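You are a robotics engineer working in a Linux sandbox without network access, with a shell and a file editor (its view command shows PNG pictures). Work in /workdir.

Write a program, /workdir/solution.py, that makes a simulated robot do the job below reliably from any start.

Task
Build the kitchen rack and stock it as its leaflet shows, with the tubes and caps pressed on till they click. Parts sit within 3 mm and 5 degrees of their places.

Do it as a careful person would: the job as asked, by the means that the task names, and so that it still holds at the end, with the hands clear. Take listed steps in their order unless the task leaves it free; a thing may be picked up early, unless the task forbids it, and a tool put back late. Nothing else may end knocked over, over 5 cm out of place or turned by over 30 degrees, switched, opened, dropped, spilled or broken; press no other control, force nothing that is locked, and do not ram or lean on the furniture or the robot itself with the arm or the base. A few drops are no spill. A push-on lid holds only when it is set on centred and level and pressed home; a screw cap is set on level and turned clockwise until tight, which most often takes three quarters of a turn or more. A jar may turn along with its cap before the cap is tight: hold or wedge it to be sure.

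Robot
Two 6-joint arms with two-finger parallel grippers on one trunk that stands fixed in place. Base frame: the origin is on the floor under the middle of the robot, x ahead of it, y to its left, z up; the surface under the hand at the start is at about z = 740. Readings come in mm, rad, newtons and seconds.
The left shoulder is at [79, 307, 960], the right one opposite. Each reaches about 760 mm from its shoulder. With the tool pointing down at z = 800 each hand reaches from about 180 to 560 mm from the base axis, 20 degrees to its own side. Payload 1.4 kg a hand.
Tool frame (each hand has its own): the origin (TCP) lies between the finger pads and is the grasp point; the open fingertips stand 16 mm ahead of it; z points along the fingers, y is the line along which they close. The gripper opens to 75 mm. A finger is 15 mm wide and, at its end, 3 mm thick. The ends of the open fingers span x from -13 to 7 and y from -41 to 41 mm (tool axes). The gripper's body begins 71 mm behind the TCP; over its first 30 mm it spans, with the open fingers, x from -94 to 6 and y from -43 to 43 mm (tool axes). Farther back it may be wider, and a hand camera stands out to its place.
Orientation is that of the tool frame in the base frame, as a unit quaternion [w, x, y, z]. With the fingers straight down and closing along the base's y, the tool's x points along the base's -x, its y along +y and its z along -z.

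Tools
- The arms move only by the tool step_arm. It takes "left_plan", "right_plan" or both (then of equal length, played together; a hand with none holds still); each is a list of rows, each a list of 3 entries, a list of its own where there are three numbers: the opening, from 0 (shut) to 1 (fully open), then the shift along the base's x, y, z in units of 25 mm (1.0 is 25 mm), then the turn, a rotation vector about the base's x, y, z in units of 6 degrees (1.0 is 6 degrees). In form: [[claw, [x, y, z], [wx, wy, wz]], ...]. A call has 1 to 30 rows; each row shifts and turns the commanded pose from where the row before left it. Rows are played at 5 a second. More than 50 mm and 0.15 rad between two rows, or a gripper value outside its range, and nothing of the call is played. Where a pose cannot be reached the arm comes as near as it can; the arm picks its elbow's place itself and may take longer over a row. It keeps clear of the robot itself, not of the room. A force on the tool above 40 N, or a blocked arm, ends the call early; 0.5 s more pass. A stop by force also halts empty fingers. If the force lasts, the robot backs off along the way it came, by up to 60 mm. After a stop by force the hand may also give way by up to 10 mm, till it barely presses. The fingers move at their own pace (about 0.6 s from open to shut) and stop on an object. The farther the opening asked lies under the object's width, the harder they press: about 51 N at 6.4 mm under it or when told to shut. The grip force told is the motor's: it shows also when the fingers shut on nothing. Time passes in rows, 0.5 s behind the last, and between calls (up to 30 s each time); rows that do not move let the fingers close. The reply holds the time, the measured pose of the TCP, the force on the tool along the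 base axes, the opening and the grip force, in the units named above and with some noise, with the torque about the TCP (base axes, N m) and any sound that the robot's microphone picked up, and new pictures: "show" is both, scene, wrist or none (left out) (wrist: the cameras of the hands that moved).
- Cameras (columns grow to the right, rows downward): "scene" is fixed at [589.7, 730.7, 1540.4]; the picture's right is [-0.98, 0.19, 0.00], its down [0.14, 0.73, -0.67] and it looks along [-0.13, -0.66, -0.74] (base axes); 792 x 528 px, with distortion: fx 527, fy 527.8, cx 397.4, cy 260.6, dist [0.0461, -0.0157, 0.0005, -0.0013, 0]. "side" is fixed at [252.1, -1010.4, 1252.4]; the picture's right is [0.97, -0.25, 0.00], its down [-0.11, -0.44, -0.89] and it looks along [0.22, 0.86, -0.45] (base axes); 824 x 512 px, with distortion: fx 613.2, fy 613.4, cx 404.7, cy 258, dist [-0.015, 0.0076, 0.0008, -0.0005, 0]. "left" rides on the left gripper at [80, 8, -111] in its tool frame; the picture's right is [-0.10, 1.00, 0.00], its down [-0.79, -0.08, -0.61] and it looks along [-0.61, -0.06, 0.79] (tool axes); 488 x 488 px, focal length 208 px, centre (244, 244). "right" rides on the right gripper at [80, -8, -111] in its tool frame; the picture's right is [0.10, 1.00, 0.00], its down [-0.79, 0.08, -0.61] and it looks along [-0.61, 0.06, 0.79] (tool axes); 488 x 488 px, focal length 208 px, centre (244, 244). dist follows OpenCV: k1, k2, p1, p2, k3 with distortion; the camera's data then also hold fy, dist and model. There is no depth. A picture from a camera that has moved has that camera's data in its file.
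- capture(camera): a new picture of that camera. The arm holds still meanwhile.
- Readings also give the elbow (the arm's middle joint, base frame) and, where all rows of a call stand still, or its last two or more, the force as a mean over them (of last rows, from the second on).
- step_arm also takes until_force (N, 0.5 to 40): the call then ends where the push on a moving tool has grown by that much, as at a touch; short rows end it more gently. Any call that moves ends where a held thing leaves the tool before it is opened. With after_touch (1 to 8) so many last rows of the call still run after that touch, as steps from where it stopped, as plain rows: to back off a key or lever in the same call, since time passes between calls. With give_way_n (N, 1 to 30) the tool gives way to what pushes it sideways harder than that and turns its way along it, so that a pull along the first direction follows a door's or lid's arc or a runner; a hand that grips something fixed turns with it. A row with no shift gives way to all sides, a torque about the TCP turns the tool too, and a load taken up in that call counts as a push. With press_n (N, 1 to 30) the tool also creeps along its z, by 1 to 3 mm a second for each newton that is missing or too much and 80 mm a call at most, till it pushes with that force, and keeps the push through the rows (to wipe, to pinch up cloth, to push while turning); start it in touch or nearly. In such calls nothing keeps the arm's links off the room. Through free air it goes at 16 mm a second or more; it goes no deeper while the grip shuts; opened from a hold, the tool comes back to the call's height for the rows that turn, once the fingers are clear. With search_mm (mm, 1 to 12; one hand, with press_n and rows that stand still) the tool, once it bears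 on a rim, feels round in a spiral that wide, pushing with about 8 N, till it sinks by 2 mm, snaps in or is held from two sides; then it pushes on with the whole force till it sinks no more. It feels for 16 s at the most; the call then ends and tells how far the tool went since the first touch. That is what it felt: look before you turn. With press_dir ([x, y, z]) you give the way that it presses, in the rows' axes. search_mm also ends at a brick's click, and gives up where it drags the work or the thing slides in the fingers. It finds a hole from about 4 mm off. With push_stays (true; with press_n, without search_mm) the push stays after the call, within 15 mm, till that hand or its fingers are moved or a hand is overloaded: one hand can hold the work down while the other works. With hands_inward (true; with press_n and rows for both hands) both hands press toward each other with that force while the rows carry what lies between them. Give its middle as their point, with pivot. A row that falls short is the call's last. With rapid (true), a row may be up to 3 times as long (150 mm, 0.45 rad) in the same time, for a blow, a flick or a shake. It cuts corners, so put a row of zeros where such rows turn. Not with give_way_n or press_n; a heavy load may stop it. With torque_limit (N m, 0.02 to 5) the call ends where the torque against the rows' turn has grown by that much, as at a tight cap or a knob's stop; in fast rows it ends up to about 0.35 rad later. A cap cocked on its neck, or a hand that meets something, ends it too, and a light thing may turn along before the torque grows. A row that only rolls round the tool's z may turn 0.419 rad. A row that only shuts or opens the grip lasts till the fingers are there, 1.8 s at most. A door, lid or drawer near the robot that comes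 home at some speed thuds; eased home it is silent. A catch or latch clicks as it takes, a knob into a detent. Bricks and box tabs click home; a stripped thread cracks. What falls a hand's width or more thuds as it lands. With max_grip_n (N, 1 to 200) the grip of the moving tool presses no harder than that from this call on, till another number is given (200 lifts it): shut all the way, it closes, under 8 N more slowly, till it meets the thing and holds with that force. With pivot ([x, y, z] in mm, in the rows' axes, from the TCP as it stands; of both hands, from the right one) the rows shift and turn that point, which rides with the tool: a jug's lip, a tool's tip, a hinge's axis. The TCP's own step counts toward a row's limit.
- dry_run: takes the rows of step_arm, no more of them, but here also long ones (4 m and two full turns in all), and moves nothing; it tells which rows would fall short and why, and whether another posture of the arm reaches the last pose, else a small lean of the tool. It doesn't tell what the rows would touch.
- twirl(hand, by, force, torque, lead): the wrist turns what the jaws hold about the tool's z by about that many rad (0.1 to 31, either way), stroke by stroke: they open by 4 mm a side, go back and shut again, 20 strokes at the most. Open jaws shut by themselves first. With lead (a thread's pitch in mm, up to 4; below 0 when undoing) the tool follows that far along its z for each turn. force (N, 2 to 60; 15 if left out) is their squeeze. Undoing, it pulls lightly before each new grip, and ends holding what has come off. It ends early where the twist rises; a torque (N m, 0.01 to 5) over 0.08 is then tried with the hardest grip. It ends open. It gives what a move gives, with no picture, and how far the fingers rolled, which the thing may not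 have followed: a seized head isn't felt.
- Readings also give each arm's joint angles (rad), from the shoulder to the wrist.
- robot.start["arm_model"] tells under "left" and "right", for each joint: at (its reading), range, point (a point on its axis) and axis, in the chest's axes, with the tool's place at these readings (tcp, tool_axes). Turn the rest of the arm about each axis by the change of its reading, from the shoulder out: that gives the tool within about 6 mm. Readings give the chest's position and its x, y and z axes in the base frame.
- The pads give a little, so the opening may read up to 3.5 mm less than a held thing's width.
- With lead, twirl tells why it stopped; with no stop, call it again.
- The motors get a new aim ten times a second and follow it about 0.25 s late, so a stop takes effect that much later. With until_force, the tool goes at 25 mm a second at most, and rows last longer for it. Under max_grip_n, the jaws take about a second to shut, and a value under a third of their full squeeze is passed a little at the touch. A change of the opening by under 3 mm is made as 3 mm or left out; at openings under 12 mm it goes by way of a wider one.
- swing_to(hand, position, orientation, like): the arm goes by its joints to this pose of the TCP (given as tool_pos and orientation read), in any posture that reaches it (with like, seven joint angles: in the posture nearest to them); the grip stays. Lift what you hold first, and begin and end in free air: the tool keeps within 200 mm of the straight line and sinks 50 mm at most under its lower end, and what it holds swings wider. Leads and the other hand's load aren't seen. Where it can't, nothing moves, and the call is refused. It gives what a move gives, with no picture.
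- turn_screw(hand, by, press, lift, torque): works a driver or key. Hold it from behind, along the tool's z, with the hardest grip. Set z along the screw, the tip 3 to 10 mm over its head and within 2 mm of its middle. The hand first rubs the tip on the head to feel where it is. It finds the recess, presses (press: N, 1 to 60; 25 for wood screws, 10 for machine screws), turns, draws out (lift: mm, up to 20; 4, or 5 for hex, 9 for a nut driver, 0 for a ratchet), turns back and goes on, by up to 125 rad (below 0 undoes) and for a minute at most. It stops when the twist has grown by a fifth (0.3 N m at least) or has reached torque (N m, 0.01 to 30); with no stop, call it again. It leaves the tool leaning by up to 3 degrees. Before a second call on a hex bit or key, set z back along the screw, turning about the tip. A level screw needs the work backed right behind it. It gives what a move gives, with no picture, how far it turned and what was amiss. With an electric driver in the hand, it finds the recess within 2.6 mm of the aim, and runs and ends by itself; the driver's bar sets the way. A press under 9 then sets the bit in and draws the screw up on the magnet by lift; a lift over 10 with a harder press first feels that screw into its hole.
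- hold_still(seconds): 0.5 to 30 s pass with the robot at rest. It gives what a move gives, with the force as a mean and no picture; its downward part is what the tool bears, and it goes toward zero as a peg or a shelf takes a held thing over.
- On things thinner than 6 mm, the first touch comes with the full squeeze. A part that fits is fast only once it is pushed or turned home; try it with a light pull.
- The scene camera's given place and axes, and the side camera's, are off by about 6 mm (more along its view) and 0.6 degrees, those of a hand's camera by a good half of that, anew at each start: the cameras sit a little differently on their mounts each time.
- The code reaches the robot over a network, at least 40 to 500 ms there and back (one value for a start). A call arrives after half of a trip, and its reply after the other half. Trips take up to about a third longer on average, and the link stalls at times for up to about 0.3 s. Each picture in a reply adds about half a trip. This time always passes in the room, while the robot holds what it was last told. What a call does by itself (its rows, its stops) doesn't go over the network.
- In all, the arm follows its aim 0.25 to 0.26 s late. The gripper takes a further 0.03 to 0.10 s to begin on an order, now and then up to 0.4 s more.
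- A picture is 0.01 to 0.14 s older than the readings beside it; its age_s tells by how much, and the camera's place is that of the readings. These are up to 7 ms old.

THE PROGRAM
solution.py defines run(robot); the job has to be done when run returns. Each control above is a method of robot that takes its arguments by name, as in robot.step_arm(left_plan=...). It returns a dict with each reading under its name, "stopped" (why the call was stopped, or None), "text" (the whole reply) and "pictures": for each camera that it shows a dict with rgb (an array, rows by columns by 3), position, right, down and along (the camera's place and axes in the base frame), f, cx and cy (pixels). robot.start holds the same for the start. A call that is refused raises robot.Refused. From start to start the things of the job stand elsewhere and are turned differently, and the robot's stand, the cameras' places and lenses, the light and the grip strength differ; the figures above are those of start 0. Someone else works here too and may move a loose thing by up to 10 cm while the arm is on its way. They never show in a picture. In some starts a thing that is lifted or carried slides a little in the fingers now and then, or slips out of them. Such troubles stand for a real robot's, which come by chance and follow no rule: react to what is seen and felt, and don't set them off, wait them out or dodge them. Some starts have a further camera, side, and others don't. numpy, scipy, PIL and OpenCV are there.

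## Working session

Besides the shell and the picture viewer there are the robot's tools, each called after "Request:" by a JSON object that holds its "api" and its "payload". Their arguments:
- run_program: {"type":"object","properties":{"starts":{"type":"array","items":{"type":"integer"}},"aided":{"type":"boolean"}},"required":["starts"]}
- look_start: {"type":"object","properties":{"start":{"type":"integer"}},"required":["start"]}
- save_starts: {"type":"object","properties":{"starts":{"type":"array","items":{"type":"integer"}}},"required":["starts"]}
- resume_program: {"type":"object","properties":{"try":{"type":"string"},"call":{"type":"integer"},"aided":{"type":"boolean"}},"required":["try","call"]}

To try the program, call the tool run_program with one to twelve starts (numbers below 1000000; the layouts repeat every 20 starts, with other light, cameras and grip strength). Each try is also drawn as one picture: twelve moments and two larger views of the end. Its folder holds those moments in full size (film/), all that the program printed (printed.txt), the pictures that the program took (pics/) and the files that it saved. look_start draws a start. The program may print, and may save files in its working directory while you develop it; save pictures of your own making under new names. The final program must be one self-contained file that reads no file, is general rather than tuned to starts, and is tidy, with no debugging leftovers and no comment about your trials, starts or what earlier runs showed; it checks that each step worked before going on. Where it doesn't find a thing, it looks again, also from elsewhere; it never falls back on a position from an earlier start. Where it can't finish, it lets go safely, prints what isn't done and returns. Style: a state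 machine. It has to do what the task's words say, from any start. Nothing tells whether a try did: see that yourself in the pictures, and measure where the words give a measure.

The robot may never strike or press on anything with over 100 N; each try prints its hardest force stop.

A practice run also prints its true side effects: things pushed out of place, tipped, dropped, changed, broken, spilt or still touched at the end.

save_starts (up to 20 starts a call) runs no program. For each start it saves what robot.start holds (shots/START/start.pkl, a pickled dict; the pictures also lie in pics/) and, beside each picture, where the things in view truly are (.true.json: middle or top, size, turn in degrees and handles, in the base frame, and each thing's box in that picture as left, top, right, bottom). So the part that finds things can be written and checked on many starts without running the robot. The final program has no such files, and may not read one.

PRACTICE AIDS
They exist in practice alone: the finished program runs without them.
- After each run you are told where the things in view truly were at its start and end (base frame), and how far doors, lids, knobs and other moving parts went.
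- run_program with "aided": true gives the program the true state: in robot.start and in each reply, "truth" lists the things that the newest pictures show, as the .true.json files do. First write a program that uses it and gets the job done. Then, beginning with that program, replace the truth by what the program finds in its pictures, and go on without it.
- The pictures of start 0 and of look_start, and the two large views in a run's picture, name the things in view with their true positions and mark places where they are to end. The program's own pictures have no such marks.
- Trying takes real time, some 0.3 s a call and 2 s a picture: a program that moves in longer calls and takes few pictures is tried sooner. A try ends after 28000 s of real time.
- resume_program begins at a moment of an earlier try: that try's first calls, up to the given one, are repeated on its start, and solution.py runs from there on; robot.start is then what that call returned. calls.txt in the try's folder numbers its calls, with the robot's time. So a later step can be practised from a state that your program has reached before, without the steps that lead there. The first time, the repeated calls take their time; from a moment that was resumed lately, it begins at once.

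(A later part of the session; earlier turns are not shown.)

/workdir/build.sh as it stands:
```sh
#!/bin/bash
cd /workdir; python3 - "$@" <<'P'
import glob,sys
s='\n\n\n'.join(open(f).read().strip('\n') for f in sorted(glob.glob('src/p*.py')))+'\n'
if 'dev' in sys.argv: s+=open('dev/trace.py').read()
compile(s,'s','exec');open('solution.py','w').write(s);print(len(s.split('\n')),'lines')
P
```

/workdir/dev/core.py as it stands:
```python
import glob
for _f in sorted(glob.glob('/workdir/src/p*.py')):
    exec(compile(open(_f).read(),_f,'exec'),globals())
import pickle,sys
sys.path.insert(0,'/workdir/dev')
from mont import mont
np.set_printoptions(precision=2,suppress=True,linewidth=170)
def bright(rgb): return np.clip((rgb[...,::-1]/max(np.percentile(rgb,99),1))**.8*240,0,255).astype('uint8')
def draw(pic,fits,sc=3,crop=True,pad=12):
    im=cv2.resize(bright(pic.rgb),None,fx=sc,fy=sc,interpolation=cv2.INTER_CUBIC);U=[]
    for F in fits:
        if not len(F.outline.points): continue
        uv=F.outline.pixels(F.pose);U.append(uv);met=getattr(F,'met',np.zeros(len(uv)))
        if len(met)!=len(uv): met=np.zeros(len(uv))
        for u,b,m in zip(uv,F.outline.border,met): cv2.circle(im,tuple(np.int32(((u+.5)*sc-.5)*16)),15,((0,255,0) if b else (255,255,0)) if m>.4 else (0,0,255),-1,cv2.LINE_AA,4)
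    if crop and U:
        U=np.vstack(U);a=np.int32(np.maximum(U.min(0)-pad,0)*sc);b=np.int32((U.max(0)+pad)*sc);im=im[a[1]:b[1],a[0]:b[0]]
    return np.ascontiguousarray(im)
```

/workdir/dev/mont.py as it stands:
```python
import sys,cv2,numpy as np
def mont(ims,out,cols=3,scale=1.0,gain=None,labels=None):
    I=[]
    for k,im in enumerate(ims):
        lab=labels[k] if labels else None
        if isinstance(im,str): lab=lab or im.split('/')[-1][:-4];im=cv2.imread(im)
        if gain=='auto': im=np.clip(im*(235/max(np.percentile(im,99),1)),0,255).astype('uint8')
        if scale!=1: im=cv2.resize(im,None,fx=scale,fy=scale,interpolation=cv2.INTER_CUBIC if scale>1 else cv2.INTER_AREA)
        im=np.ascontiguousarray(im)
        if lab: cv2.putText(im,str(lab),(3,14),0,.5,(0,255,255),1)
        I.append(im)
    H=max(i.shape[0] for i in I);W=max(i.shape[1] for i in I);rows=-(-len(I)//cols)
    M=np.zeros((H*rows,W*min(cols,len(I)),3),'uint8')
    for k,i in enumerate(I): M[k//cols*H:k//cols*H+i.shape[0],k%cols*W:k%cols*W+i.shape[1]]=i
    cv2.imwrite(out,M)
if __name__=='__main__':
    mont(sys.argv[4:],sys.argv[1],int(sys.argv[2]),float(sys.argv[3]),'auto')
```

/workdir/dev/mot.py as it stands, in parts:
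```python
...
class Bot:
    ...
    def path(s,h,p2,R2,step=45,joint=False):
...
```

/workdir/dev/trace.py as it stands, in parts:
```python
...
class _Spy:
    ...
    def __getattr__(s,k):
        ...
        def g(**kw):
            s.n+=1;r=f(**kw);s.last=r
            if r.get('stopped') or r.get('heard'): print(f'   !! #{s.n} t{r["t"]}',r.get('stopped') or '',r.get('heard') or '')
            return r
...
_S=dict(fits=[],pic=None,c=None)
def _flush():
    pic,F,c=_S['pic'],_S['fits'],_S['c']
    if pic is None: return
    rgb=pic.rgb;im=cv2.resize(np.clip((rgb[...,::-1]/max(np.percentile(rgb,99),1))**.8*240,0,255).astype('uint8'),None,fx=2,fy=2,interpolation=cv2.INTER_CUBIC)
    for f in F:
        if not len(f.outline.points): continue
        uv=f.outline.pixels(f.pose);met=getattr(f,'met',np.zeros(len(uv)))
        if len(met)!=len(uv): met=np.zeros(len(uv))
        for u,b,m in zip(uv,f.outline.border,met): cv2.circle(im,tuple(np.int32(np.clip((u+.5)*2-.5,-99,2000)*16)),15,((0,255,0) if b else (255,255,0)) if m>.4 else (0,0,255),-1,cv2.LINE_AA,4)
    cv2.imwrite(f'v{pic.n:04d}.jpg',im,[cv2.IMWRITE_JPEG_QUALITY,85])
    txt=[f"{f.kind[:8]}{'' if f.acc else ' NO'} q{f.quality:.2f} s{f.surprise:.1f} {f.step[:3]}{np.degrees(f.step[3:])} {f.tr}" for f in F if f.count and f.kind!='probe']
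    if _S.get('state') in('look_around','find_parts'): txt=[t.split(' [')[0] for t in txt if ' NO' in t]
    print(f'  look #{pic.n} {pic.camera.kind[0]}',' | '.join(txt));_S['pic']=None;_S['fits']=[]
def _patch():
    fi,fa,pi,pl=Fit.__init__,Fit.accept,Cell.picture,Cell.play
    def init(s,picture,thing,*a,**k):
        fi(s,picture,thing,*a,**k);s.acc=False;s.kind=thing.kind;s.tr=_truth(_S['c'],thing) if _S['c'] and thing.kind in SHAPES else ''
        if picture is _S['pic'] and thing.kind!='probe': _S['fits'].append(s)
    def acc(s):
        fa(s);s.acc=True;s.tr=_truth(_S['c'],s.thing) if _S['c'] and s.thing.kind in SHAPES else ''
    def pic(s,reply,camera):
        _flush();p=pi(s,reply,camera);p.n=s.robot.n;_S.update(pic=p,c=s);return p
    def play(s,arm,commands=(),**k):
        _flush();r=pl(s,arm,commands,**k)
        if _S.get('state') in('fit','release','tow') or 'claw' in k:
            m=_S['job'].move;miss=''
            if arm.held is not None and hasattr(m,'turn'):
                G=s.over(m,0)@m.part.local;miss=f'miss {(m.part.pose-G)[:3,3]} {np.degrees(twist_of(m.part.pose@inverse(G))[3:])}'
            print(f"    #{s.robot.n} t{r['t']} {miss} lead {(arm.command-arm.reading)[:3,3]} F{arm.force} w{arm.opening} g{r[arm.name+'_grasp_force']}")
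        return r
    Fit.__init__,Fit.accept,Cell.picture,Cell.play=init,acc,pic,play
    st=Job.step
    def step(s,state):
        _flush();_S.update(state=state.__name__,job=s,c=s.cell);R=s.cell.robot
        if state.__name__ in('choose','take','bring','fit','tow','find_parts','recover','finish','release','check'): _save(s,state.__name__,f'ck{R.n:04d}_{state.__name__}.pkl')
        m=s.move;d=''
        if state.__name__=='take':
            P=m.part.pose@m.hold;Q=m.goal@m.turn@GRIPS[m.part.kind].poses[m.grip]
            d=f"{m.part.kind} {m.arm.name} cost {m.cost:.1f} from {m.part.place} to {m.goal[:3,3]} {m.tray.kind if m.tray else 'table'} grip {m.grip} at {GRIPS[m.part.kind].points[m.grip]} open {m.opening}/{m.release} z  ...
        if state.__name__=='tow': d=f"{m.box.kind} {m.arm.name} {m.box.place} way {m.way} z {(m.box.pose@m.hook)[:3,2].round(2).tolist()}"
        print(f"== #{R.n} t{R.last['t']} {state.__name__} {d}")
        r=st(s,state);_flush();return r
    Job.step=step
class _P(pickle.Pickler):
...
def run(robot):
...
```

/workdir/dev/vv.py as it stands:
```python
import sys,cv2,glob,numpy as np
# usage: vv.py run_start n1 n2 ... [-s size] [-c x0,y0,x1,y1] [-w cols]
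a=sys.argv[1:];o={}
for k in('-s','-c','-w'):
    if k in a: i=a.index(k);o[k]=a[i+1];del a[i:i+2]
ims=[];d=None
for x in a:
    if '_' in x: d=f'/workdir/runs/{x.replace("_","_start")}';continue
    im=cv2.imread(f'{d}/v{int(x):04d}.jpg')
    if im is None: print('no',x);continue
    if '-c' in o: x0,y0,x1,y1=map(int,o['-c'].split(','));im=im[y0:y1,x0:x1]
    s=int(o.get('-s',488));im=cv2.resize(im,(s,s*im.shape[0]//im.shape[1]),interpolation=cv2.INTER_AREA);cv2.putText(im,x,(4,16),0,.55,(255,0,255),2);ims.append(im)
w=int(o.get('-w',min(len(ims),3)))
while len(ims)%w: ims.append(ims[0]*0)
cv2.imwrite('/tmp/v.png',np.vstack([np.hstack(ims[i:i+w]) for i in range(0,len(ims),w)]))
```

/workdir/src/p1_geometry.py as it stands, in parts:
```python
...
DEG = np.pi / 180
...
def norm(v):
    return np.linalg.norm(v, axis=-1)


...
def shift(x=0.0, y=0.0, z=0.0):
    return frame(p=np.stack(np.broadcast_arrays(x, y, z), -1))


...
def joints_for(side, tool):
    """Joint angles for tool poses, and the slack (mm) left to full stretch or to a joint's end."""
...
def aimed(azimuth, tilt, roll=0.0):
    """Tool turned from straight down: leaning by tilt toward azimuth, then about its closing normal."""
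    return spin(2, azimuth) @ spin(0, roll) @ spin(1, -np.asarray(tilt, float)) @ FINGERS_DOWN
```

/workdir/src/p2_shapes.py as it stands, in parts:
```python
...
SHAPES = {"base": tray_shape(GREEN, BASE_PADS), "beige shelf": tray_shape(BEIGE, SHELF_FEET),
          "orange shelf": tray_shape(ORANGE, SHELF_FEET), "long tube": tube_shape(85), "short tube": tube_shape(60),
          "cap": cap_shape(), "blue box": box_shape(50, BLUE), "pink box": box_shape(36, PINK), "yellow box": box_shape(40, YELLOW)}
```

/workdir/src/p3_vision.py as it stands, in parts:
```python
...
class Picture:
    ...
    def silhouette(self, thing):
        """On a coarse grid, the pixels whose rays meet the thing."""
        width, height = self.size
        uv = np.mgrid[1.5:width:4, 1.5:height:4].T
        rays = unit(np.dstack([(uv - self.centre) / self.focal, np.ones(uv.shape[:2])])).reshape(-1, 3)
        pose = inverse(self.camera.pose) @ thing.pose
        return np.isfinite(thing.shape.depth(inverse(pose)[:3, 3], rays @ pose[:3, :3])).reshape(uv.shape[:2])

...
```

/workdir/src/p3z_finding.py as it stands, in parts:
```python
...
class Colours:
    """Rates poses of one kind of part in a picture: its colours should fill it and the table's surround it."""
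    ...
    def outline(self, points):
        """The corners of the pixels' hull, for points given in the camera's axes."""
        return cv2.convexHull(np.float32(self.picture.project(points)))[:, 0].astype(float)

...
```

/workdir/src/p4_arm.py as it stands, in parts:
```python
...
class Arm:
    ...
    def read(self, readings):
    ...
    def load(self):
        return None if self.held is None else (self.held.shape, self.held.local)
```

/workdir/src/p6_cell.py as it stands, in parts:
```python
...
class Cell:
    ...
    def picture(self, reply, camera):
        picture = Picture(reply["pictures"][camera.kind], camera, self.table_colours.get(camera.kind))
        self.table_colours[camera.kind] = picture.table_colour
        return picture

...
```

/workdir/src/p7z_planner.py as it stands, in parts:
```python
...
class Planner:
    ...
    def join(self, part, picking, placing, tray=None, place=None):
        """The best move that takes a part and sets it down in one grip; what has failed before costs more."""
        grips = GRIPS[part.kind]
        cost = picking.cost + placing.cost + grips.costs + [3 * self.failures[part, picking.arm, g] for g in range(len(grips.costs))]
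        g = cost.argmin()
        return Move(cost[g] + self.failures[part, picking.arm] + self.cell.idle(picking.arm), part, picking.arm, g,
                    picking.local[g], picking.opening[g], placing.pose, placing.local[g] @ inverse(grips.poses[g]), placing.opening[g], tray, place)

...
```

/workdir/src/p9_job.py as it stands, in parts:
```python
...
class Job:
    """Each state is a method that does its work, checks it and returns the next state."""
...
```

View /tmp/v.png

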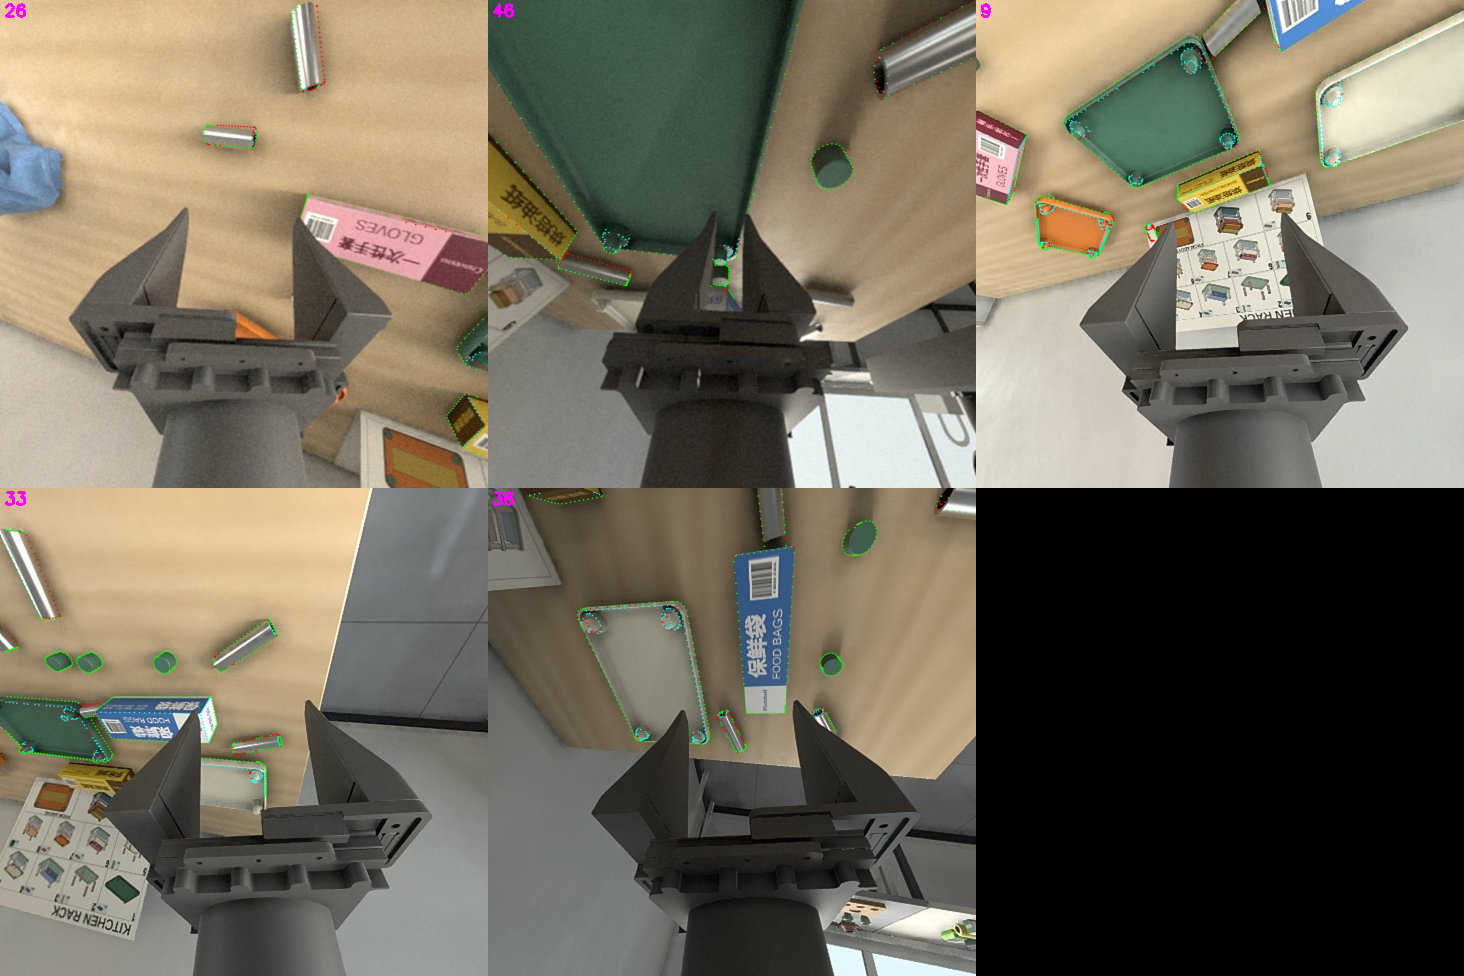

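```bash
cd /workdir; python3 - <<'E'
def sub(f,a,b,n=1):
    s=open(f).read(); assert a in s,(f,a); open(f,'w').write(s.replace(a,b) if n==0 else s.replace(a,b,n))
sub('dev/trace.py',"_flush();p=pi(s,reply,camera);p.n","""_flush()
        with open(f's{s.robot.n:04d}.pkl','wb') as o: _P(o).dump((s,camera,{k:v for k,v in reply.items() if k!='pictures'},{k:v for k,v in reply['pictures'][camera.kind].items() if k!='rgb'},cv2.imencode('.png',reply['pictures'][camera.kind]['rgb'])[1],getattr(_S.get('job'),'move',None)))
        p=pi(s,reply,camera);p.n""")
sub('dev/trace.py',"            if r.get('stopped') or","""            x=' / '.join(l for l in r['text'].split('\\n') if not l.startswith(('left_','right_','chest','t:','left joints','right joints','truth','heard')) and l.strip())[:300]
            if x: print(f'   ?? #{s.n}',x)
            if r.get('stopped') or""")
sub('dev/trace.py',"""            if arm.held is not None and hasattr""","""            if arm.held is not None and hasattr""")
sub('dev/trace.py',"        if _S.get('state') in('fit','release','tow') or 'claw' in k:","        if _S.get('state') in('fit','release','tow') or 'claw' in k or norm((arm.command-arm.reading)[:3,3])>9:")
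sub('dev/trace.py',"    st=Job.step","""    ju=Colours.judge
    def judge(s,pose):
        v=ju(s,pose)
        if _S['fits'] and _S['fits'][-1].outline.shape is s.shape and not hasattr(_S['fits'][-1],'v'): _S['fits'][-1].v=f' f{v.filled:.2f} v{v.in_view:.2f}'
        return v
    Colours.judge=judge
    st=Job.step""")
sub('dev/trace.py',"s{f.surprise:.1f} {f.step","s{f.surprise:.1f}{getattr(f,'v','')} {f.step")
E
cat > dev/snap.py <<'E'
from core import *
import core,types
class _Dummy: pass
def _load(f):
    class U(pickle.Unpickler):
        def persistent_load(s,p): return None if p=='robot' else SHAPES[p[1:]] if p[0]=='S' else getattr(core,p[1:])
    return U(open(f,'rb')).load()
def rdir(run): return '/workdir/runs/'+run.replace('_','_start')
def snap(run,n):
    c,cam,reply,data,png,move=_load(f'{rdir(run)}/s{n:04d}.pkl');data['rgb']=cv2.imdecode(png,1);reply['pictures']={cam.kind:data}
    c.reply,c.move=reply,move
    return c,c.picture(reply,cam)
def snaps(run): return sorted(int(f[-8:-4]) for f in glob.glob(rdir(run)+'/s[0-9]*.pkl'))
def ck(run,name): return _load(glob.glob(f'{rdir(run)}/ck{name}*.pkl')[0])
E
./build.sh dev
```

```text
2040 lines
```

Request:
{"api": "run_program", "payload": {"starts": [0,1,2,3], "aided": true}}

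```text
start 0: the program ran to its end; ended at 158 s after 68 calls; force stops 0; side effects: none; picture: runs/022_start0/film.png
truly, at the start (base frame, mm): rack base middle [535.0, -65.0, 757.0], turned -98.0 degrees; rack shelf middle [652.0, 285.0, 762.0], turned -95.0 degrees; rack shelf middle [721.0, -418.0, 762.0], turned -113.0 degrees; food bag box middle [495.0, 255.0, 765.0], turned -75.0 degrees; glove box middle [453.0, -313.0, 758.0], turned -97.0 degrees; baking paper box middle [689.0, -55.0, 760.0], turned -92.0 degrees; long tube middle [674.0, 107.0, 751.0], turned 58.0 degrees; short tube middle [282.0, -424.0, 751.0], turned -72.0 degrees; corner cap middle [301.0, -134.0, 750.0], turned 18.0 degrees; long tube middle [335.0, 169.0, 751.0], turned -106.0 degrees; short tube middle [545.0, -366.0, 751.0], turned -137.0 degrees; corner cap middle [499.0, 111.0, 750.0], turned 19.0 degrees; long tube middle [362.0, 61.0, 751.0], turned -7.0 degrees; short tube middle [358.0, -499.0, 751.0], turned -4.0 degrees; corner cap middle [407.0, -58.0, 750.0], turned -57.0 degrees; long tube middle [306.0, 377.0, 751.0], turned 164.0 degrees
truly, at the end (base frame, mm): rack base middle [535.0, -65.0, 757.0], turned -98.0 degrees; rack shelf middle [652.0, 285.0, 762.0], turned -95.0 degrees; rack shelf middle [721.0, -418.0, 762.0], turned -113.0 degrees; food bag box middle [495.0, 255.0, 765.0], turned -75.0 degrees; glove box middle [453.0, -313.0, 758.0], turned -97.0 degrees; baking paper box middle [689.0, -55.0, 760.0], turned -92.0 degrees; long tube middle [674.0, 107.0, 751.0], turned 58.0 degrees; short tube middle [282.0, -424.0, 751.0], turned -72.0 degrees; corner cap middle [301.0, -134.0, 750.0], turned 18.0 degrees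; long tube middle [442.0, 401.0, 751.0], turned 104.0 degrees; short tube middle [545.0, -366.0, 751.0], turned -137.0 degrees; corner cap middle [499.0, 111.0, 750.0], turned 19.0 degrees; long tube middle [262.0, -578.0, 751.0], turned -146.0 degrees; short tube middle [358.0, -499.0, 751.0], turned -4.0 degrees; corner cap middle [407.0, -58.0, 750.0], turned -57.0 degrees; long tube middle [306.0, 377.0, 751.0], turned 164.0 degrees
take: things have moved around the base
Traceback (most recent call last):
SystemExit
END t 157.8 calls 68 cpu 20

start 1: the program ran to its end; ended at 231 s after 115 calls; force stops 0; side effects: none; picture: runs/022_start1/film.png
truly, at the start (base frame, mm): rack base middle [551.0, 110.0, 757.0], turned -90.0 degrees; rack shelf middle [657.0, 457.0, 762.0], turned -88.0 degrees; rack shelf middle [675.0, -260.0, 762.0], turned 120.0 degrees; food bag box middle [485.0, 389.0, 765.0], turned -86.0 degrees; glove box middle [477.0, -179.0, 758.0], turned 110.0 degrees; baking paper box middle [696.0, 157.0, 760.0], turned -88.0 degrees; long tube middle [536.0, 551.0, 751.0], turned -161.0 degrees; short tube middle [488.0, 260.0, 751.0], turned 12.0 degrees; corner cap middle [395.0, 420.0, 750.0], turned -44.0 degrees; long tube middle [341.0, 151.0, 751.0], turned 105.0 degrees; short tube middle [318.0, -1.0, 751.0], turned -122.0 degrees; corner cap middle [399.0, 294.0, 750.0], turned -87.0 degrees; long tube middle [295.0, 276.0, 751.0], turned -98.0 degrees; short tube middle [348.0, -152.0, 751.0], turned -55.0 degrees; corner cap middle [385.0, -39.0, 750.0], turned 73.0 degrees; long tube middle [372.0, 534.0, 751.0], turned 33.0 degrees
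truly, at the end (base frame, mm): rack base middle [551.0, 110.0, 757.0], turned -90.0 degrees; rack shelf middle [657.0, 457.0, 762.0], turned -88.0 degrees; rack shelf middle [675.0, -260.0, 762.0], turned 120.0 degrees; food bag box middle [485.0, 389.0, 765.0], turned -86.0 degrees; glove box middle [477.0, -179.0, 758.0], turned 110.0 degrees; baking paper box middle [696.0, 157.0, 760.0], turned -88.0 degrees; long tube middle [536.0, 551.0, 751.0], turned -161.0 degrees; short tube middle [488.0, 260.0, 751.0], turned 12.0 degrees; corner cap middle [395.0, 420.0, 750.0], turned -44.0 degrees; long tube middle [341.0, 151.0, 751.0], turned 105.0 degrees; short tube middle [318.0, -1.0, 751.0], turned -122.0 degrees; corner cap middle [399.0, 294.0, 750.0], turned -87.0 degrees; long tube middle [295.0, 276.0, 751.0], turned -98.0 degrees; short tube middle [348.0, -152.0, 751.0], turned -55.0 degrees; corner cap middle [385.0, -39.0, 750.0], turned 73.0 degrees; long tube middle [372.0, 534.0, 751.0], turned 33.0 degrees
Not found: short tube
Not done
END t 230.8 calls 115 cpu 55

start 2: the program ran to its end; ended at 205 s after 109 calls; force stops 0; side effects: rack long0 is still touched; picture: runs/022_start2/film.png
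truly, at the start (base frame, mm): rack base middle [558.0, 62.0, 757.0], turned -89.0 degrees; rack shelf middle [772.0, 413.0, 762.0], turned 20.0 degrees; rack shelf middle [773.0, -294.0, 762.0], turned -2.0 degrees; food bag box middle [541.0, 390.0, 765.0], turned -85.0 degrees; glove box middle [519.0, -259.0, 758.0], turned 125.0 degrees; baking paper box middle [693.0, 71.0, 760.0], turned -93.0 degrees; long tube middle [350.0, 304.0, 751.0], turned -127.0 degrees; short tube middle [244.0, -227.0, 751.0], turned 93.0 degrees; corner cap middle [332.0, 151.0, 750.0], turned 39.0 degrees; long tube middle [477.0, 227.0, 751.0], turned -91.0 degrees; short tube middle [428.0, 21.0, 751.0], turned -126.0 degrees; corner cap middle [692.0, 195.0, 750.0], turned -102.0 degrees; long tube middle [320.0, 427.0, 751.0], turned -99.0 degrees; short tube middle [430.0, -83.0, 751.0], turned 60.0 degrees; corner cap middle [649.0, -118.0, 750.0], turned -152.0 degrees; long tube middle [619.0, 235.0, 751.0], turned 53.0 degrees
truly, at the end (base frame, mm): rack base middle [342.0, 21.0, 757.0], turned 7.0 degrees; rack shelf middle [772.0, 413.0, 762.0], turned 20.0 degrees; rack shelf middle [773.0, -294.0, 762.0], turned -2.0 degrees; food bag box middle [541.0, 390.0, 765.0], turned -85.0 degrees; glove box middle [505.0, -268.0, 758.0], turned 135.0 degrees; baking paper box middle [693.0, 71.0, 760.0], turned -93.0 degrees; long tube middle [410.0, 99.0, 825.0], turned 79.0 degrees; short tube middle [244.0, -227.0, 751.0], turned 93.0 degrees; corner cap middle [332.0, 151.0, 750.0], turned 39.0 degrees; long tube middle [477.0, 227.0, 751.0], turned -91.0 degrees; short tube middle [415.0, -401.0, 751.0], turned 72.0 degrees; corner cap middle [692.0, 195.0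, 750.0], turned -102.0 degrees; long tube middle [445.0, -22.0, 804.0], turned -169.0 degrees; short tube middle [393.0, -147.0, 751.0], turned -117.0 degrees; corner cap middle [649.0, -118.0, 750.0], turned -152.0 degrees; long tube middle [619.0, 235.0, 751.0], turned 53.0 degrees
bring: the rack is not where it stood
Traceback (most recent call last):
SystemExit
END t 205.2 calls 109 cpu 22

start 3: the program ran to its end; ended at 241 s after 102 calls; force stops 0; side effects: none; picture: runs/022_start3/film.png
truly, at the start (base frame, mm): rack base middle [614.0, 82.0, 757.0], turned 87.0 degrees; rack shelf middle [702.0, 365.0, 762.0], turned -95.0 degrees; rack shelf middle [563.0, -223.0, 762.0], turned -84.0 degrees; food bag box middle [563.0, 321.0, 765.0], turned -90.0 degrees; glove box middle [365.0, -400.0, 758.0], turned -8.0 degrees; baking paper box middle [760.0, -30.0, 760.0], turned -89.0 degrees; long tube middle [423.0, 149.0, 751.0], turned -110.0 degrees; short tube middle [366.0, 28.0, 751.0], turned 64.0 degrees; corner cap middle [327.0, 316.0, 750.0], turned -122.0 degrees; long tube middle [458.0, 371.0, 751.0], turned 97.0 degrees; short tube middle [461.0, 5.0, 751.0], turned -119.0 degrees; corner cap middle [463.0, 223.0, 750.0], turned 162.0 degrees; long tube middle [576.0, 493.0, 751.0], turned 175.0 degrees; short tube middle [497.0, -81.0, 751.0], turned 25.0 degrees; corner cap middle [491.0, 281.0, 750.0], turned 120.0 degrees; long tube middle [406.0, 286.0, 751.0], turned -100.0 degrees
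truly, at the end (base frame, mm): rack base middle [614.0, 82.0, 757.0], turned 87.0 degrees; rack shelf middle [702.0, 365.0, 762.0], turned -95.0 degrees; rack shelf middle [563.0, -223.0, 762.0], turned -84.0 degrees; food bag box middle [563.0, 321.0, 765.0], turned -90.0 degrees; glove box middle [365.0, -400.0, 758.0], turned -8.0 degrees; baking paper box middle [760.0, -30.0, 760.0], turned -89.0 degrees; long tube middle [423.0, 149.0, 751.0], turned -110.0 degrees; short tube middle [366.0, 28.0, 751.0], turned 64.0 degrees; corner cap middle [327.0, 316.0, 750.0], turned -122.0 degrees; long tube middle [458.0, 371.0, 751.0], turned 97.0 degrees; short tube middle [461.0, 5.0, 751.0], turned -119.0 degrees; corner cap middle [463.0, 223.0, 750.0], turned 162.0 degrees; long tube middle [576.0, 493.0, 751.0], turned 175.0 degrees; short tube middle [497.0, -81.0, 751.0], turned 25.0 degrees; corner cap middle [491.0, 281.0, 750.0], turned 120.0 degrees; long tube middle [406.0, 286.0, 751.0], turned -100.0 degrees
Not found: short tube
Not done
END t 241.3 calls 102 cpu 64
```

```bash
cd /workdir; cat > dev/lg.sh <<'E'
#!/bin/bash
# lg.sh run from to [width]
awk -v a=$2 -v b=$3 '{if(match($0,/#[0-9]+/)) n=substr($0,RSTART+1,RLENGTH-1)+0; if(n>=a&&n<=b) print}' /workdir/runs/${1/_/_start}/log.txt | grep -v "^  look #[0-9]* . *$" | cut -c1-${4:-260}
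E
chmod +x dev/lg.sh; grep -h "??" runs/022*/log.txt | cut -c1-250 | head; dev/lg.sh 022_0 0 27 200; dev/lg.sh 022_0 66 68 900; dev/lg.sh 022_2 74 110 330
```

```text
   ?? #1 right hand out of reach, approached as far as the arm can: row 10 (row 10: joint 4 at its end (1 is at the shoulder); short by 11.0 mm and 0.035 rad)
   ?? #10 left hand out of reach, approached as far as the arm can: row 12 (row 12: joint 4 at its end (1 is at the shoulder); short by 5.0 mm and 0.017 rad)
   ?? #1 right hand out of reach, approached as far as the arm can: row 10 (row 10: joint 4 at its end (1 is at the shoulder); short by 11.0 mm and 0.017 rad)
   ?? #4 right hand out of reach, approached as far as the arm can: row 3 (row 3: joint 4 at its end (1 is at the shoulder); short by 12.0 mm and 0.017 rad)
   ?? #7 right hand out of reach, approached as far as the arm can: row 1 (row 1: joint 4 at its end (1 is at the shoulder); short by 11.0 mm and 0.017 rad)
   ?? #10 right hand out of reach, approached as far as the arm can: row 1 (row 1: joint 4 at its end (1 is at the shoulder); short by 21.0 mm and 0.035 rad)
   ?? #14 right hand out of reach, approached as far as the arm can: row 1 (row 1: joint 4 at its end (1 is at the shoulder); short by 21.0 mm and 0.035 rad)
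   ?? #16 right hand out of reach, approached as far as the arm can: row 1 (row 1: joint 4 at its end (1 is at the shoulder); short by 44.0 mm and 0.035 rad)
   ?? #18 right hand out of reach, approached as far as the arm can: row 1 (row 1: joint 4 at its end (1 is at the shoulder); short by 28.0 mm and 0.07 rad)
   ?? #20 right hand out of reach, approached as far as the arm can: row 1 (row 1: joint 4 at its end (1 is at the shoulder); short by 14.0 mm and 0.105 rad)
  look #0 l fingers q0.89 s1.9 [-5.4 -1.1  1. ][-0.1 -0.2 -0. ] 
  look #0 r fingers q0.76 s2.0 [ 3.1 -1.6  0. ][ 0.4 -0.4 -0.1] 
== #0 t0.0 look_around 
   ?? #1 right hand out of reach, approached as far as the arm can: row 10 (row 10: joint 4 at its end (1 is at the shoulder); short by 11.0 mm and 0.035 rad)
    #1 t2.8  lead [-17.5 -14.1   8.2] F[ 4.1 -2.6  2.1] w74.9 g0.0
   ?? #10 left hand out of reach, approached as far as the arm can: row 12 (row 12: joint 4 at its end (1 is at the shoulder); short by 5.0 mm and 0.017 rad)
    #11 t28.8  lead [-12.5 -15.4   6.4] F[ 2.7 -1.8  1.8] w74.9 g0.0
    #12 t29.9  lead [-13.1 -15.3   6.4] F[ 3.8 -1.6  2. ] w74.9 g0.0
    #13 t33.4  lead [-12.2 -14.9   5.3] F[-0.4 -0.9  0.9] w74.9 g0.1
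    #14 t34.5  lead [-12.4 -14.7   5.5] F[-7.   0.3 -2.5] w74.9 g0.2
    #15 t38.9  lead [-13.6 -10.9   8.4] F[4.8 0.7 0.6] w74.9 g0.0
    #16 t40.0  lead [-13.7 -11.1   8.4] F[ 1.8 -0.1 -0.6] w74.9 g0.2
  look #16 r cap NO q0.74 s1.4 f0.40 v1.00
    #17 t43.7  lead [-16.6 -15.3   7.1] F[ 3.2  0.2 -0.7] w74.9 g0.1
    #18 t44.8  lead [-16.2 -15.    7.1] F[ 2.5  0.2 -0.1] w74.9 g0.1
  look #18 r cap NO q0.81 s1.6 f0.36 v0.23 | long tub NO q0.42 s4.4 f0.39 v1.00
== #18 t44.8 find_parts 
    #19 t49.4  lead [-16.2 -12.    5.7] F[ 3.6 -1.9  1.8] w74.9 g0.1
    #22 t60.7  lead [-3.9  4.7  7.1] F[ 0.5  0.  -2.7] w74.9 g0.1
    #23 t61.8  lead [-4.   4.5  6.9] F[-0.4  0.6 -2.3] w74.9 g0.0
    #25 t71.2  lead [-14.6 -15.7   6.2] F[-5.6  0.2  0.1] w74.9 g0.1
    #26 t72.3  lead [-14.6 -15.7   6.2] F[-5.7  0.   0.3] w74.9 g0.0
== #26 t72.3 choose 
== #26 t72.3 take long tube left cost 6.2 from [328.5 162.2 750.8] to [440.  392.  750.9] table grip 9 at [0. 0. 0.] open 40.0/40.0 z [-0.0, 0.0, -1.0] -> z [-0.0, -0.0, -1.0] x [-0.97, -0.24, 0.0] sl
    #27 t77.5  lead [-16.2 -11.6   7.5] F[ 4.1 -2.5  3.2] w74.9 g0.1
    #66 t150.2  lead [-16.4 -13.9   7.7] F[ 1.6 -2.5 -2.5] w39.9 g0.0
  look #66 r long tub q0.50 s4.6 f0.73 v1.00 [ 8.5 -0.6  9.9][-0.2  0.8  0.5] T[13 19  0]t90/90
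== #66 t150.2 choose 
== #66 t150.2 take base right cost 0.0 from [525.8 -75.5 743. ] to [340. 120. 743.] table grip 20 at [ 0.  73.8 13. ] open 20.0/20.0 z [0.04, 0.26, -0.97] -> z [-0.04, 0.25, -0.97] x [0.17, -0.95, -0.26] slack 81 89
    #67 t156.7  lead [-16.4 -11.8   4.1] F[-0.6  0.2  1.9] w20.1 g0.0
    #68 t157.8  lead [-15.9 -11.8   4.4] F[1.2 0.2 1.4] w20.1 g0.1
take: things have moved around the base
  look #68 r base q0.86 s2.0 f0.85 v0.37 [ 0.5 -0.3  0.7][0.2 0.7 0.1] T[ 8  9 -2]y1t0/0 | blue box NO q0.62 s2.2 f0.44 v0.04 [ 0.7 -2.3  2. ][-0.  -0.2 -0.5] T[4 7 0]y1t0/0 | cap NO q0.69 s1.0 f0.29 v0.83 [-0.1  0.7  0.7][ 0.1  0.  -0. ] T[7 8 0]t0/0 | long tub q0.53 s2.3 f0.66 v1.00 [-2.   0.4  1.9][-0.3  0.1 -0.3] T[ 5 11  0]t90/90 | yellow b q0.71 s1.9 f0.46 v0.10 [ 0.1 -1.2 -0.8][ 0.1 -0.  -0.2] T[ 7 13  0]y0t0/0 | cap q0.78 s2.2 f0.59 v1.00 [-0.5 -0.8 -1.4][ 0.  -0.2  0.1] T[10  9  0]t0/0 | short tu q0.48 s4.0 f0.72 v0.53 [ 1.9  0.4 -1.6][ 0.3 -0.3 -0.1] 
== #68 t157.8 recover 
Traceback (most recent call last):
  File "solution.py", line 2036, in run
    else: Job(R).run()
          ~~~~~~~~~~^^
  File "solution.py", line 1858, in run
    state = self.step(state)
  File "solution.py", line 2013, in step
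    r=st(s,state);_flush();return r
  File "solution.py", line 1862, in step
    return state()
  File "solution.py", line 1927, in recover
    raise SystemExit
SystemExit
END t 157.8 calls 68 cpu 20
    #74 t153.3 miss [ 11.8 -11.9  40.4] [ 2.5  1.8 -2. ] lead [-12.8  12.9   4.6] F[ 0.9 -0.8  0.4] w20.8 g51.7
    #75 t154.3 miss [ 11.7 -11.9  40.3] [ 2.5  1.8 -2. ] lead [-12.7  12.9   4.7] F[-0.5  1.8  1. ] w20.8 g52.2
  look #75 l long tub q0.69 s5.9 [ 2.3  0.6 -0.6][0.3 0.8 0. ] T[-4 15 -2]t172/3 | base q0.80 s1.6 [0.7 3.5 1.1][ 0.  -0.  -0.7] T[-4 12 -2]y1t0/0
    #76 t155.9 miss [-3.5  1.4 19.2] [ 0.7  1.2 -0.4] lead [-9.5 11.8  9. ] F[ 3.2 -6.5 -1.6] w20.8 g51.8
    #77 t156.9 miss [-3.   1.  19.4] [ 0.6  1.  -0.4] lead [-10.   12.2   8.8] F[ 4.  -7.1 -2.1] w20.8 g52.2
  look #77 l long tub q0.67 s4.1 [ 1.   0.3 -0.4][0.1 0.4 0. ] T[-5 17 -2]t174/1 | base q0.80 s1.8 [ 0.1 -1.9  0.5][-0.  -0.2 -0.1] T[-4 13 -2]y1t0/0
    #78 t158.0 miss [ 0.3 -0.8 23.1] [-0.3 -0.2 -0. ] lead [-10.2  12.8   4.5] F[-3.3  6.8  1. ] w20.8 g51.6
    #79 t159.0 miss [ 0.7 -1.7 19.6] [-0.8 -0.5  0.2] lead [-10.8  14.3   3.7] F[-0.4  1.5  1.9] w20.8 g52.5
    #80 t160.0 miss [ 1.3 -1.5 17.6] [-0.5 -0.5  0.2] lead [-12.1  15.    4.2] F[-3.6  6.9  1. ] w20.8 g52.1
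    #81 t161.0 miss [ 0.4 -0.3 16.6] [ 0.  -0.2  0. ] lead [-12.3  15.4   5.6] F[-3.5  6.5  0.6] w20.8 g52.1
    #82 t162.1 miss [-0.4  0.5 17. ] [ 0.3 -0.   0. ] lead [-11.8  15.1   6.5] F[-1.3  3.   0.2] w20.8 g52.0
    #83 t163.1 miss [-0.6  0.9 16.7] [0.3 0.  0. ] lead [-11.7  14.8   6.3] F[ 1.9 -2.8 -0.5] w20.8 g52.6
  look #83 l long tub q0.71 s3.1 [ 0.9  0.2 -0.2][ 0.1  0.6 -0. ] T[-5 16  0]t175/1 | base q0.80 s0.7 [ 0.4 -0.5 -0.1][-0. -0. -0.] T[-4 13 -2]y1t0/0
    #84 t164.1 miss [ 0.1  0.2 18.9] [-0.   0.4  0. ] lead [-11.9  14.4   5.5] F[-2.7  5.   0.2] w20.8 g52.0
    #85 t165.1 miss [-1.5  2.3 17.2] [0.5 0.7 0. ] lead [-10.2  12.4   6.2] F[ 0.4  0.4 -0.2] w20.8 g52.3
    #86 t166.1 miss [ 0.3  0.  17.9] [ 0.  -0.  -0.1] lead [-10.7  12.6   5.9] F[ 1.9 -2.6 -0.5] w20.8 g51.7
    #87 t167.1 miss [ 0.6 -0.4 18.4] [-0.  -0.1 -0. ] lead [-10.8  12.8   5.9] F[ 2.3 -2.9 -0.3] w20.8 g51.6
  look #87 l long tub q0.69 s2.5 [ 0.7  0.1 -0.1][ 0.1  0.4 -0. ] T[-5 15 -1]t176/0 | base q0.82 s0.7 [ 0.1 -0.4  0.1][-0.  -0.1  0. ] T[-4 13 -2]y1t0/0
== #87 t167.1 fit 
    #88 t168.3 miss [ 1.1 -0.  12.4] [ 0.4 -0.5 -0.2] lead [-12.1  12.9   1.9] F[1.5 0.  2.1] w20.8 g51.8
    #89 t169.3 miss [0.9 1.1 2.6] [ 0.3 -1.  -0.2] lead [-13.   11.7   1.1] F[ 0.3 -0.2  1.9] w20.8 g51.6
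    #90 t170.5 miss [ 0.1  2.1 -2.4] [ 0.6 -0.7  0. ] lead [-30.6   5.8 -19.9] F[-2.2  3.7 14.2] w20.8 g51.9
   !! #91 t171.7  snap
    #91 t171.7 miss [-0.4  3.1 -4.6] [ 0.7 -0.9 -0. ] lead [-36.6   3.4 -25.6] F[ 0.8 -4.2 18.4] w20.8 g52.0
    #92 t173.2 miss [ 1.8  2.  -0.7] [ 0.6 -1.4 -0.1] lead [-14.5  10.5   3.3] F[ 2.5 -8.2  1.1] w20.8 g51.9
== #92 t173.2 release 
    #93 t174.6 miss [2.2 0.7 0.3] [ 0.3 -1.5 -0. ] lead [-14.3  12.1   2.8] F[-1.5  3.2  0.8] w39.7 g0.1
    #94 t176.2  lead [-13.1  12.1   6.5] F[ 0.7 -0.8 -2.4] w39.7 g0.0
    #95 t177.2  lead [-13.2  12.2   6. ] F[-0.2  0.2 -2.4] w39.7 g0.1
  look #95 l base q0.80 s0.9 [0.6 0.5 0.3][0.  0.1 0.5]  | long tub q0.63 s1.9 [-0.5  0.3  1.2][ 0.3  0.2 -0.1] 
== #95 t177.2 choose 
== #95 t177.2 take long tube left cost 0.0 from [360.3 293.4 750.9] to [424.1  88.1 803.6] base grip 14 at [0. 0. 0.] open 40.0/40.0 z [0.52, -0.38, -0.77] -> z [-0.25, -0.72, -0.64] x [-0.21, -0.61, 0.77] slack 79 91
   ?? #96 right hand out of reach, approached as far as the arm can: row 1 (row 1: joint 4 at its end (1 is at the shoulder); short by 21.0 mm and 0.087 rad)
    #96 t178.8  lead [-212.4 -198.2  191.3] F[-8.7 -2.3 -0.4] w20.2 g0.1
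    #97 t184.0  lead [-9.7 13.1  5.6] F[ 0.4 -0.9  2.6] w39.7 g0.1
    #98 t185.0  lead [-10.6  13.1   5.1] F[-0.6 -0.9  2.4] w39.7 g0.1
  look #98 l long tub q0.50 s4.4 f0.74 v1.00 [ 5.5 -0.9 -8.2][-0.2  0.4  0.2] T[-15  13   0]t90/90 | cap q0.87 s1.9 f0.81 v0.76 [ 2.7 -1.   0.7][-0.3  0.2  0.4] T[-7 13  0]t0/0 | long tub q0.39 s2.2 f0.64 v0.67 [ 1.8 -0.3 -0.7][-0.1  0.5 -0.1] T[-15  14   0]t90/90 | blue box q0.83 s4.0 f0.73 v0.39 [ 0.5 -1.9  2.8][ 0.  -0.7 -0.4
    #99 t186.6  lead [-10.6  12.4   5.5] F[-0.8 -1.   2.1] w39.7 g0.0
    #100 t187.6  lead [-10.9  12.4   5.4] F[-0.5 -1.2  2.3] w39.7 g0.0
  look #100 l long tub q0.44 s3.0 f0.54 v0.99 [-0.6 -0.9  1.5][ 0.6 -0.  -0.1] T[-13  12   0]t90/90 | cap q0.74 s2.7 f0.73 v0.53 [ 2.2 -0.9  0.2][-0.1 -0.1  0.3] T[-7 13 -1]t0/0 | long tub q0.46 s2.9 f0.57 v0.91 [ 1.4  0.5 -0.5][-0.3  0.5  0. ] T[-15  15   0]t90/90 | blue box q0.73 s3.1 f0.72 v0.45 [ 0.4 -0.9  1.6][-0.1 -0.3 -0.
    #101 t189.2  lead [-10.5  11.8   5.4] F[-0.5 -0.4  2.5] w39.7 g0.2
    #102 t190.6  lead [-10.9  12.1   5.9] F[-0.2 -0.3  2.8] w21.1 g51.7
    #103 t192.6 miss [-58.6 204.3  -8.7] [ 29.8 -97.9 -82.3] lead [-13.4  11.7   6.1] F[-0.2  0.7 -4.5] w20.5 g51.7
    #104 t193.6 miss [-58.9 204.2  -8.8] [ 29.8 -97.9 -82.2] lead [-13.1  11.8   6.2] F[ 0.1 -0.4 -3.8] w20.5 g52.2
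  look #104 l long tub q0.53 s4.5 [5.4 0.  1. ][-0.3  1.   0. ] T[-13  12  -2]t91/91
== #104 t193.6 bring 
    #106 t201.5 miss [ 13.9 -11.2  38.7] [ 0.1 -4.1 -2.7] lead [-13.4  12.    6.6] F[-6.  -0.2  1.7] w20.5 g52.3
    #107 t202.5 miss [ 13.8 -11.3  38.8] [ 0.1 -3.9 -2.7] lead [-13.3  12.1   6.5] F[-6.4  0.3  0.9] w20.5 g52.0
  look #107 l long tub q0.50 s1.4 [ 0.  -0.   0.9][-0.1 -0.1 -0. ] T[-8 14 -1]t6/176 | base NO q0.76 s9.6 [ 5.3 -7.5  5.5][-1.8 -0.3 -2.9] T[ 3  7 -2]y-4t0/0 | long tub NO q0.29 s4.4 [ 2.  -4.5 -0.7][0.7 1.4 0.5] T[0 2 0]t180/0
    #108 t204.2 miss [-4.6 -1.7 22.4] [ 0.3  1.1 -0.3] lead [-10.1  12.6   8.3] F[ 4.7 -0.5 -2.1] w20.5 g51.7
    #109 t205.2 miss [-4.9 -1.7 22. ] [ 0.2  1.  -0.3] lead [-9.8 12.6  8.8] F[ 5.5  0.5 -2.6] w20.5 g52.3
bring: the rack is not where it stood
  look #109 l long tub q0.41 s1.3 [ 0.3 -0.1  0.9][ 0.  -0.1 -0. ] T[-9 13  0]t2/179 | base NO q0.65 s7.7 [ 5.3 -6.5  5.4][-2.1 -0.8 -2.1] T[ 3  7 -2]y-4t0/0 | long tub NO q0.25 s4.6 [ 2.5 -5.6 -1.6][0.6 0.8 0.5] T[0 2 0]t180/0
== #109 t205.2 recover 
Traceback (most recent call last):
  File "solution.py", line 2036, in run
    else: Job(R).run()
          ~~~~~~~~~~^^
  File "solution.py", line 1858, in run
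    state = self.step(state)
  File "solution.py", line 2013, in step
    r=st(s,state);_flush();return r
  File "solution.py", line 1862, in step
    return state()
  File "solution.py", line 1927, in recover
    raise SystemExit
SystemExit
END t 205.2 calls 109 cpu 22
```

```bash
cd /workdir; dev/lg.sh 022_2 62 73 200 | grep -v lead; python3 dev/vv.py 022_2 67 72 87 100 104 107 -c 176,0,800,560 -s 500; cat > /tmp/a.py <<'E'
import sys;sys.path.insert(0,'/workdir/dev')
from snap import *
for x,y,z,az in ((250,470,1040,42),(290,500,1020,42),(300,520,1000,42),(270,540,1000,48),(280,520,1030,45)):
  for t in (0,15): print(x,y,z,t,*joints_for(1,shift(x,y,z)@aimed(az*DEG,t*DEG)))
for run,n in (('022_0',16),('022_0',68),('022_2',98)):
  c,p=snap(run,n);print(run,n,p.table_colour,np.median(p.light))
  for t in c.parts:
    m=cv2.erode(np.uint8(cv2.resize(np.uint8(p.silhouette(t)),tuple(p.size),interpolation=0)),np.ones((5,5)))>0
    if m.sum()>60 and t.kind in('cap','base'): print('  ',t.kind,m.sum(),np.percentile(p.colour[m],(25,50,75),axis=0).T.ravel(),np.median(p.light[m]))
E
python3 /tmp/a.py
```

```text
  look #62 l long tub q0.53 s3.4 f0.88 v0.89 [-6.9  1.5  1.4][-3.6  0.2 -0.2] T[-11   8   0]t90/90 | long tub q0.70 s1.8 f0.80 v0.76 [2.3 2.  0.4][ 0.1 -0.  -0.1] T[-11  11   0]t90/90 | blue box q0.96
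  look #64 l long tub q0.37 s2.5 f0.82 v1.00 [-2.6 -0.6 -0.3][-0.2 -0.1 -0.1] T[-13   8   0]t90/90 | long tub q0.68 s3.4 f0.76 v0.98 [ 0.8 -0.7 -1.5][ 0.   0.6 -0.1] T[-10  10   0]t90/90 | blue box q0
  look #72 l long tub q0.55 s5.0 [ 0.1 -0.8 -0.8][-1.1 -5.7  0.2] T[-11   8  -1]t91/83
== #72 t144.2 bring 
no 67
250 470 1040 0 [-0.73  0.13  1.45  1.56  1.57  0.  ] -5.689786367928473
250 470 1040 15 [-0.73 -0.11  1.68  1.31  1.57  0.  ] 44.46208939412921
290 500 1020 0 [-0.72  0.31  1.3   1.53  1.57  0.02] 1.8468142214606686
290 500 1020 15 [-0.72  0.06  1.59  1.23  1.58  0.02] 61.58558785257031
300 520 1000 0 [-0.74  0.39  1.28  1.47  1.57 -0.01] 12.485285243599442
300 520 1000 15 [-0.74  0.13  1.59  1.16  1.57 -0.01] 76.14564995613517
270 540 1000 0 [-0.85  0.36  1.32  1.46  1.57 -0.01] 14.700672948455473
270 540 1000 15 [-0.85  0.11  1.62  1.15  1.57 -0.01] 76.780973027599
280 520 1030 0 [-0.79  0.35  1.21  1.58  1.57 -0.  ] -8.902340188924018
280 520 1030 15 [-0.79  0.09  1.52  1.27  1.57  0.  ] 53.02150196443809
022_0 16 [ 0.18 -0.32] 76.35794
   cap 176 [-0.44 -0.34 -0.32 -0.08  0.11  0.17] 49.539528
   base 16928 [-0.56 -0.54 -0.52  0.07  0.08  0.1 ] 50.30507
   cap 776 [-0.43 -0.41 -0.39 -0.02  0.13  0.14] 66.42876
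   cap 352 [-0.62 -0.59 -0.48  0.03  0.05  0.07] 50.881638
022_0 68 [ 0.18 -0.3 ] 61.353725
   cap 176 [-0.45 -0.34 -0.24 -0.17 -0.06  0.18] 25.230328
   base 59092 [-0.6  -0.58 -0.55  0.04  0.05  0.07] 49.533882
   cap 1024 [-0.49 -0.46 -0.41 -0.08  0.07  0.09] 55.748886
022_2 98 [ 0.1  -0.17] 81.29765
   base 6128 [-0.48 -0.4  -0.34  0.09  0.12  0.15] 53.8823
   cap 416 [-0.54 -0.49 -0.45  0.03  0.06  0.09] 46.610893[ WARN:0@0.010] global loadsave.cpp:275 findDecoder imread_('/workdir/runs/022_start2/v0067.jpg'): can't open/read file: check file path/integrity
```

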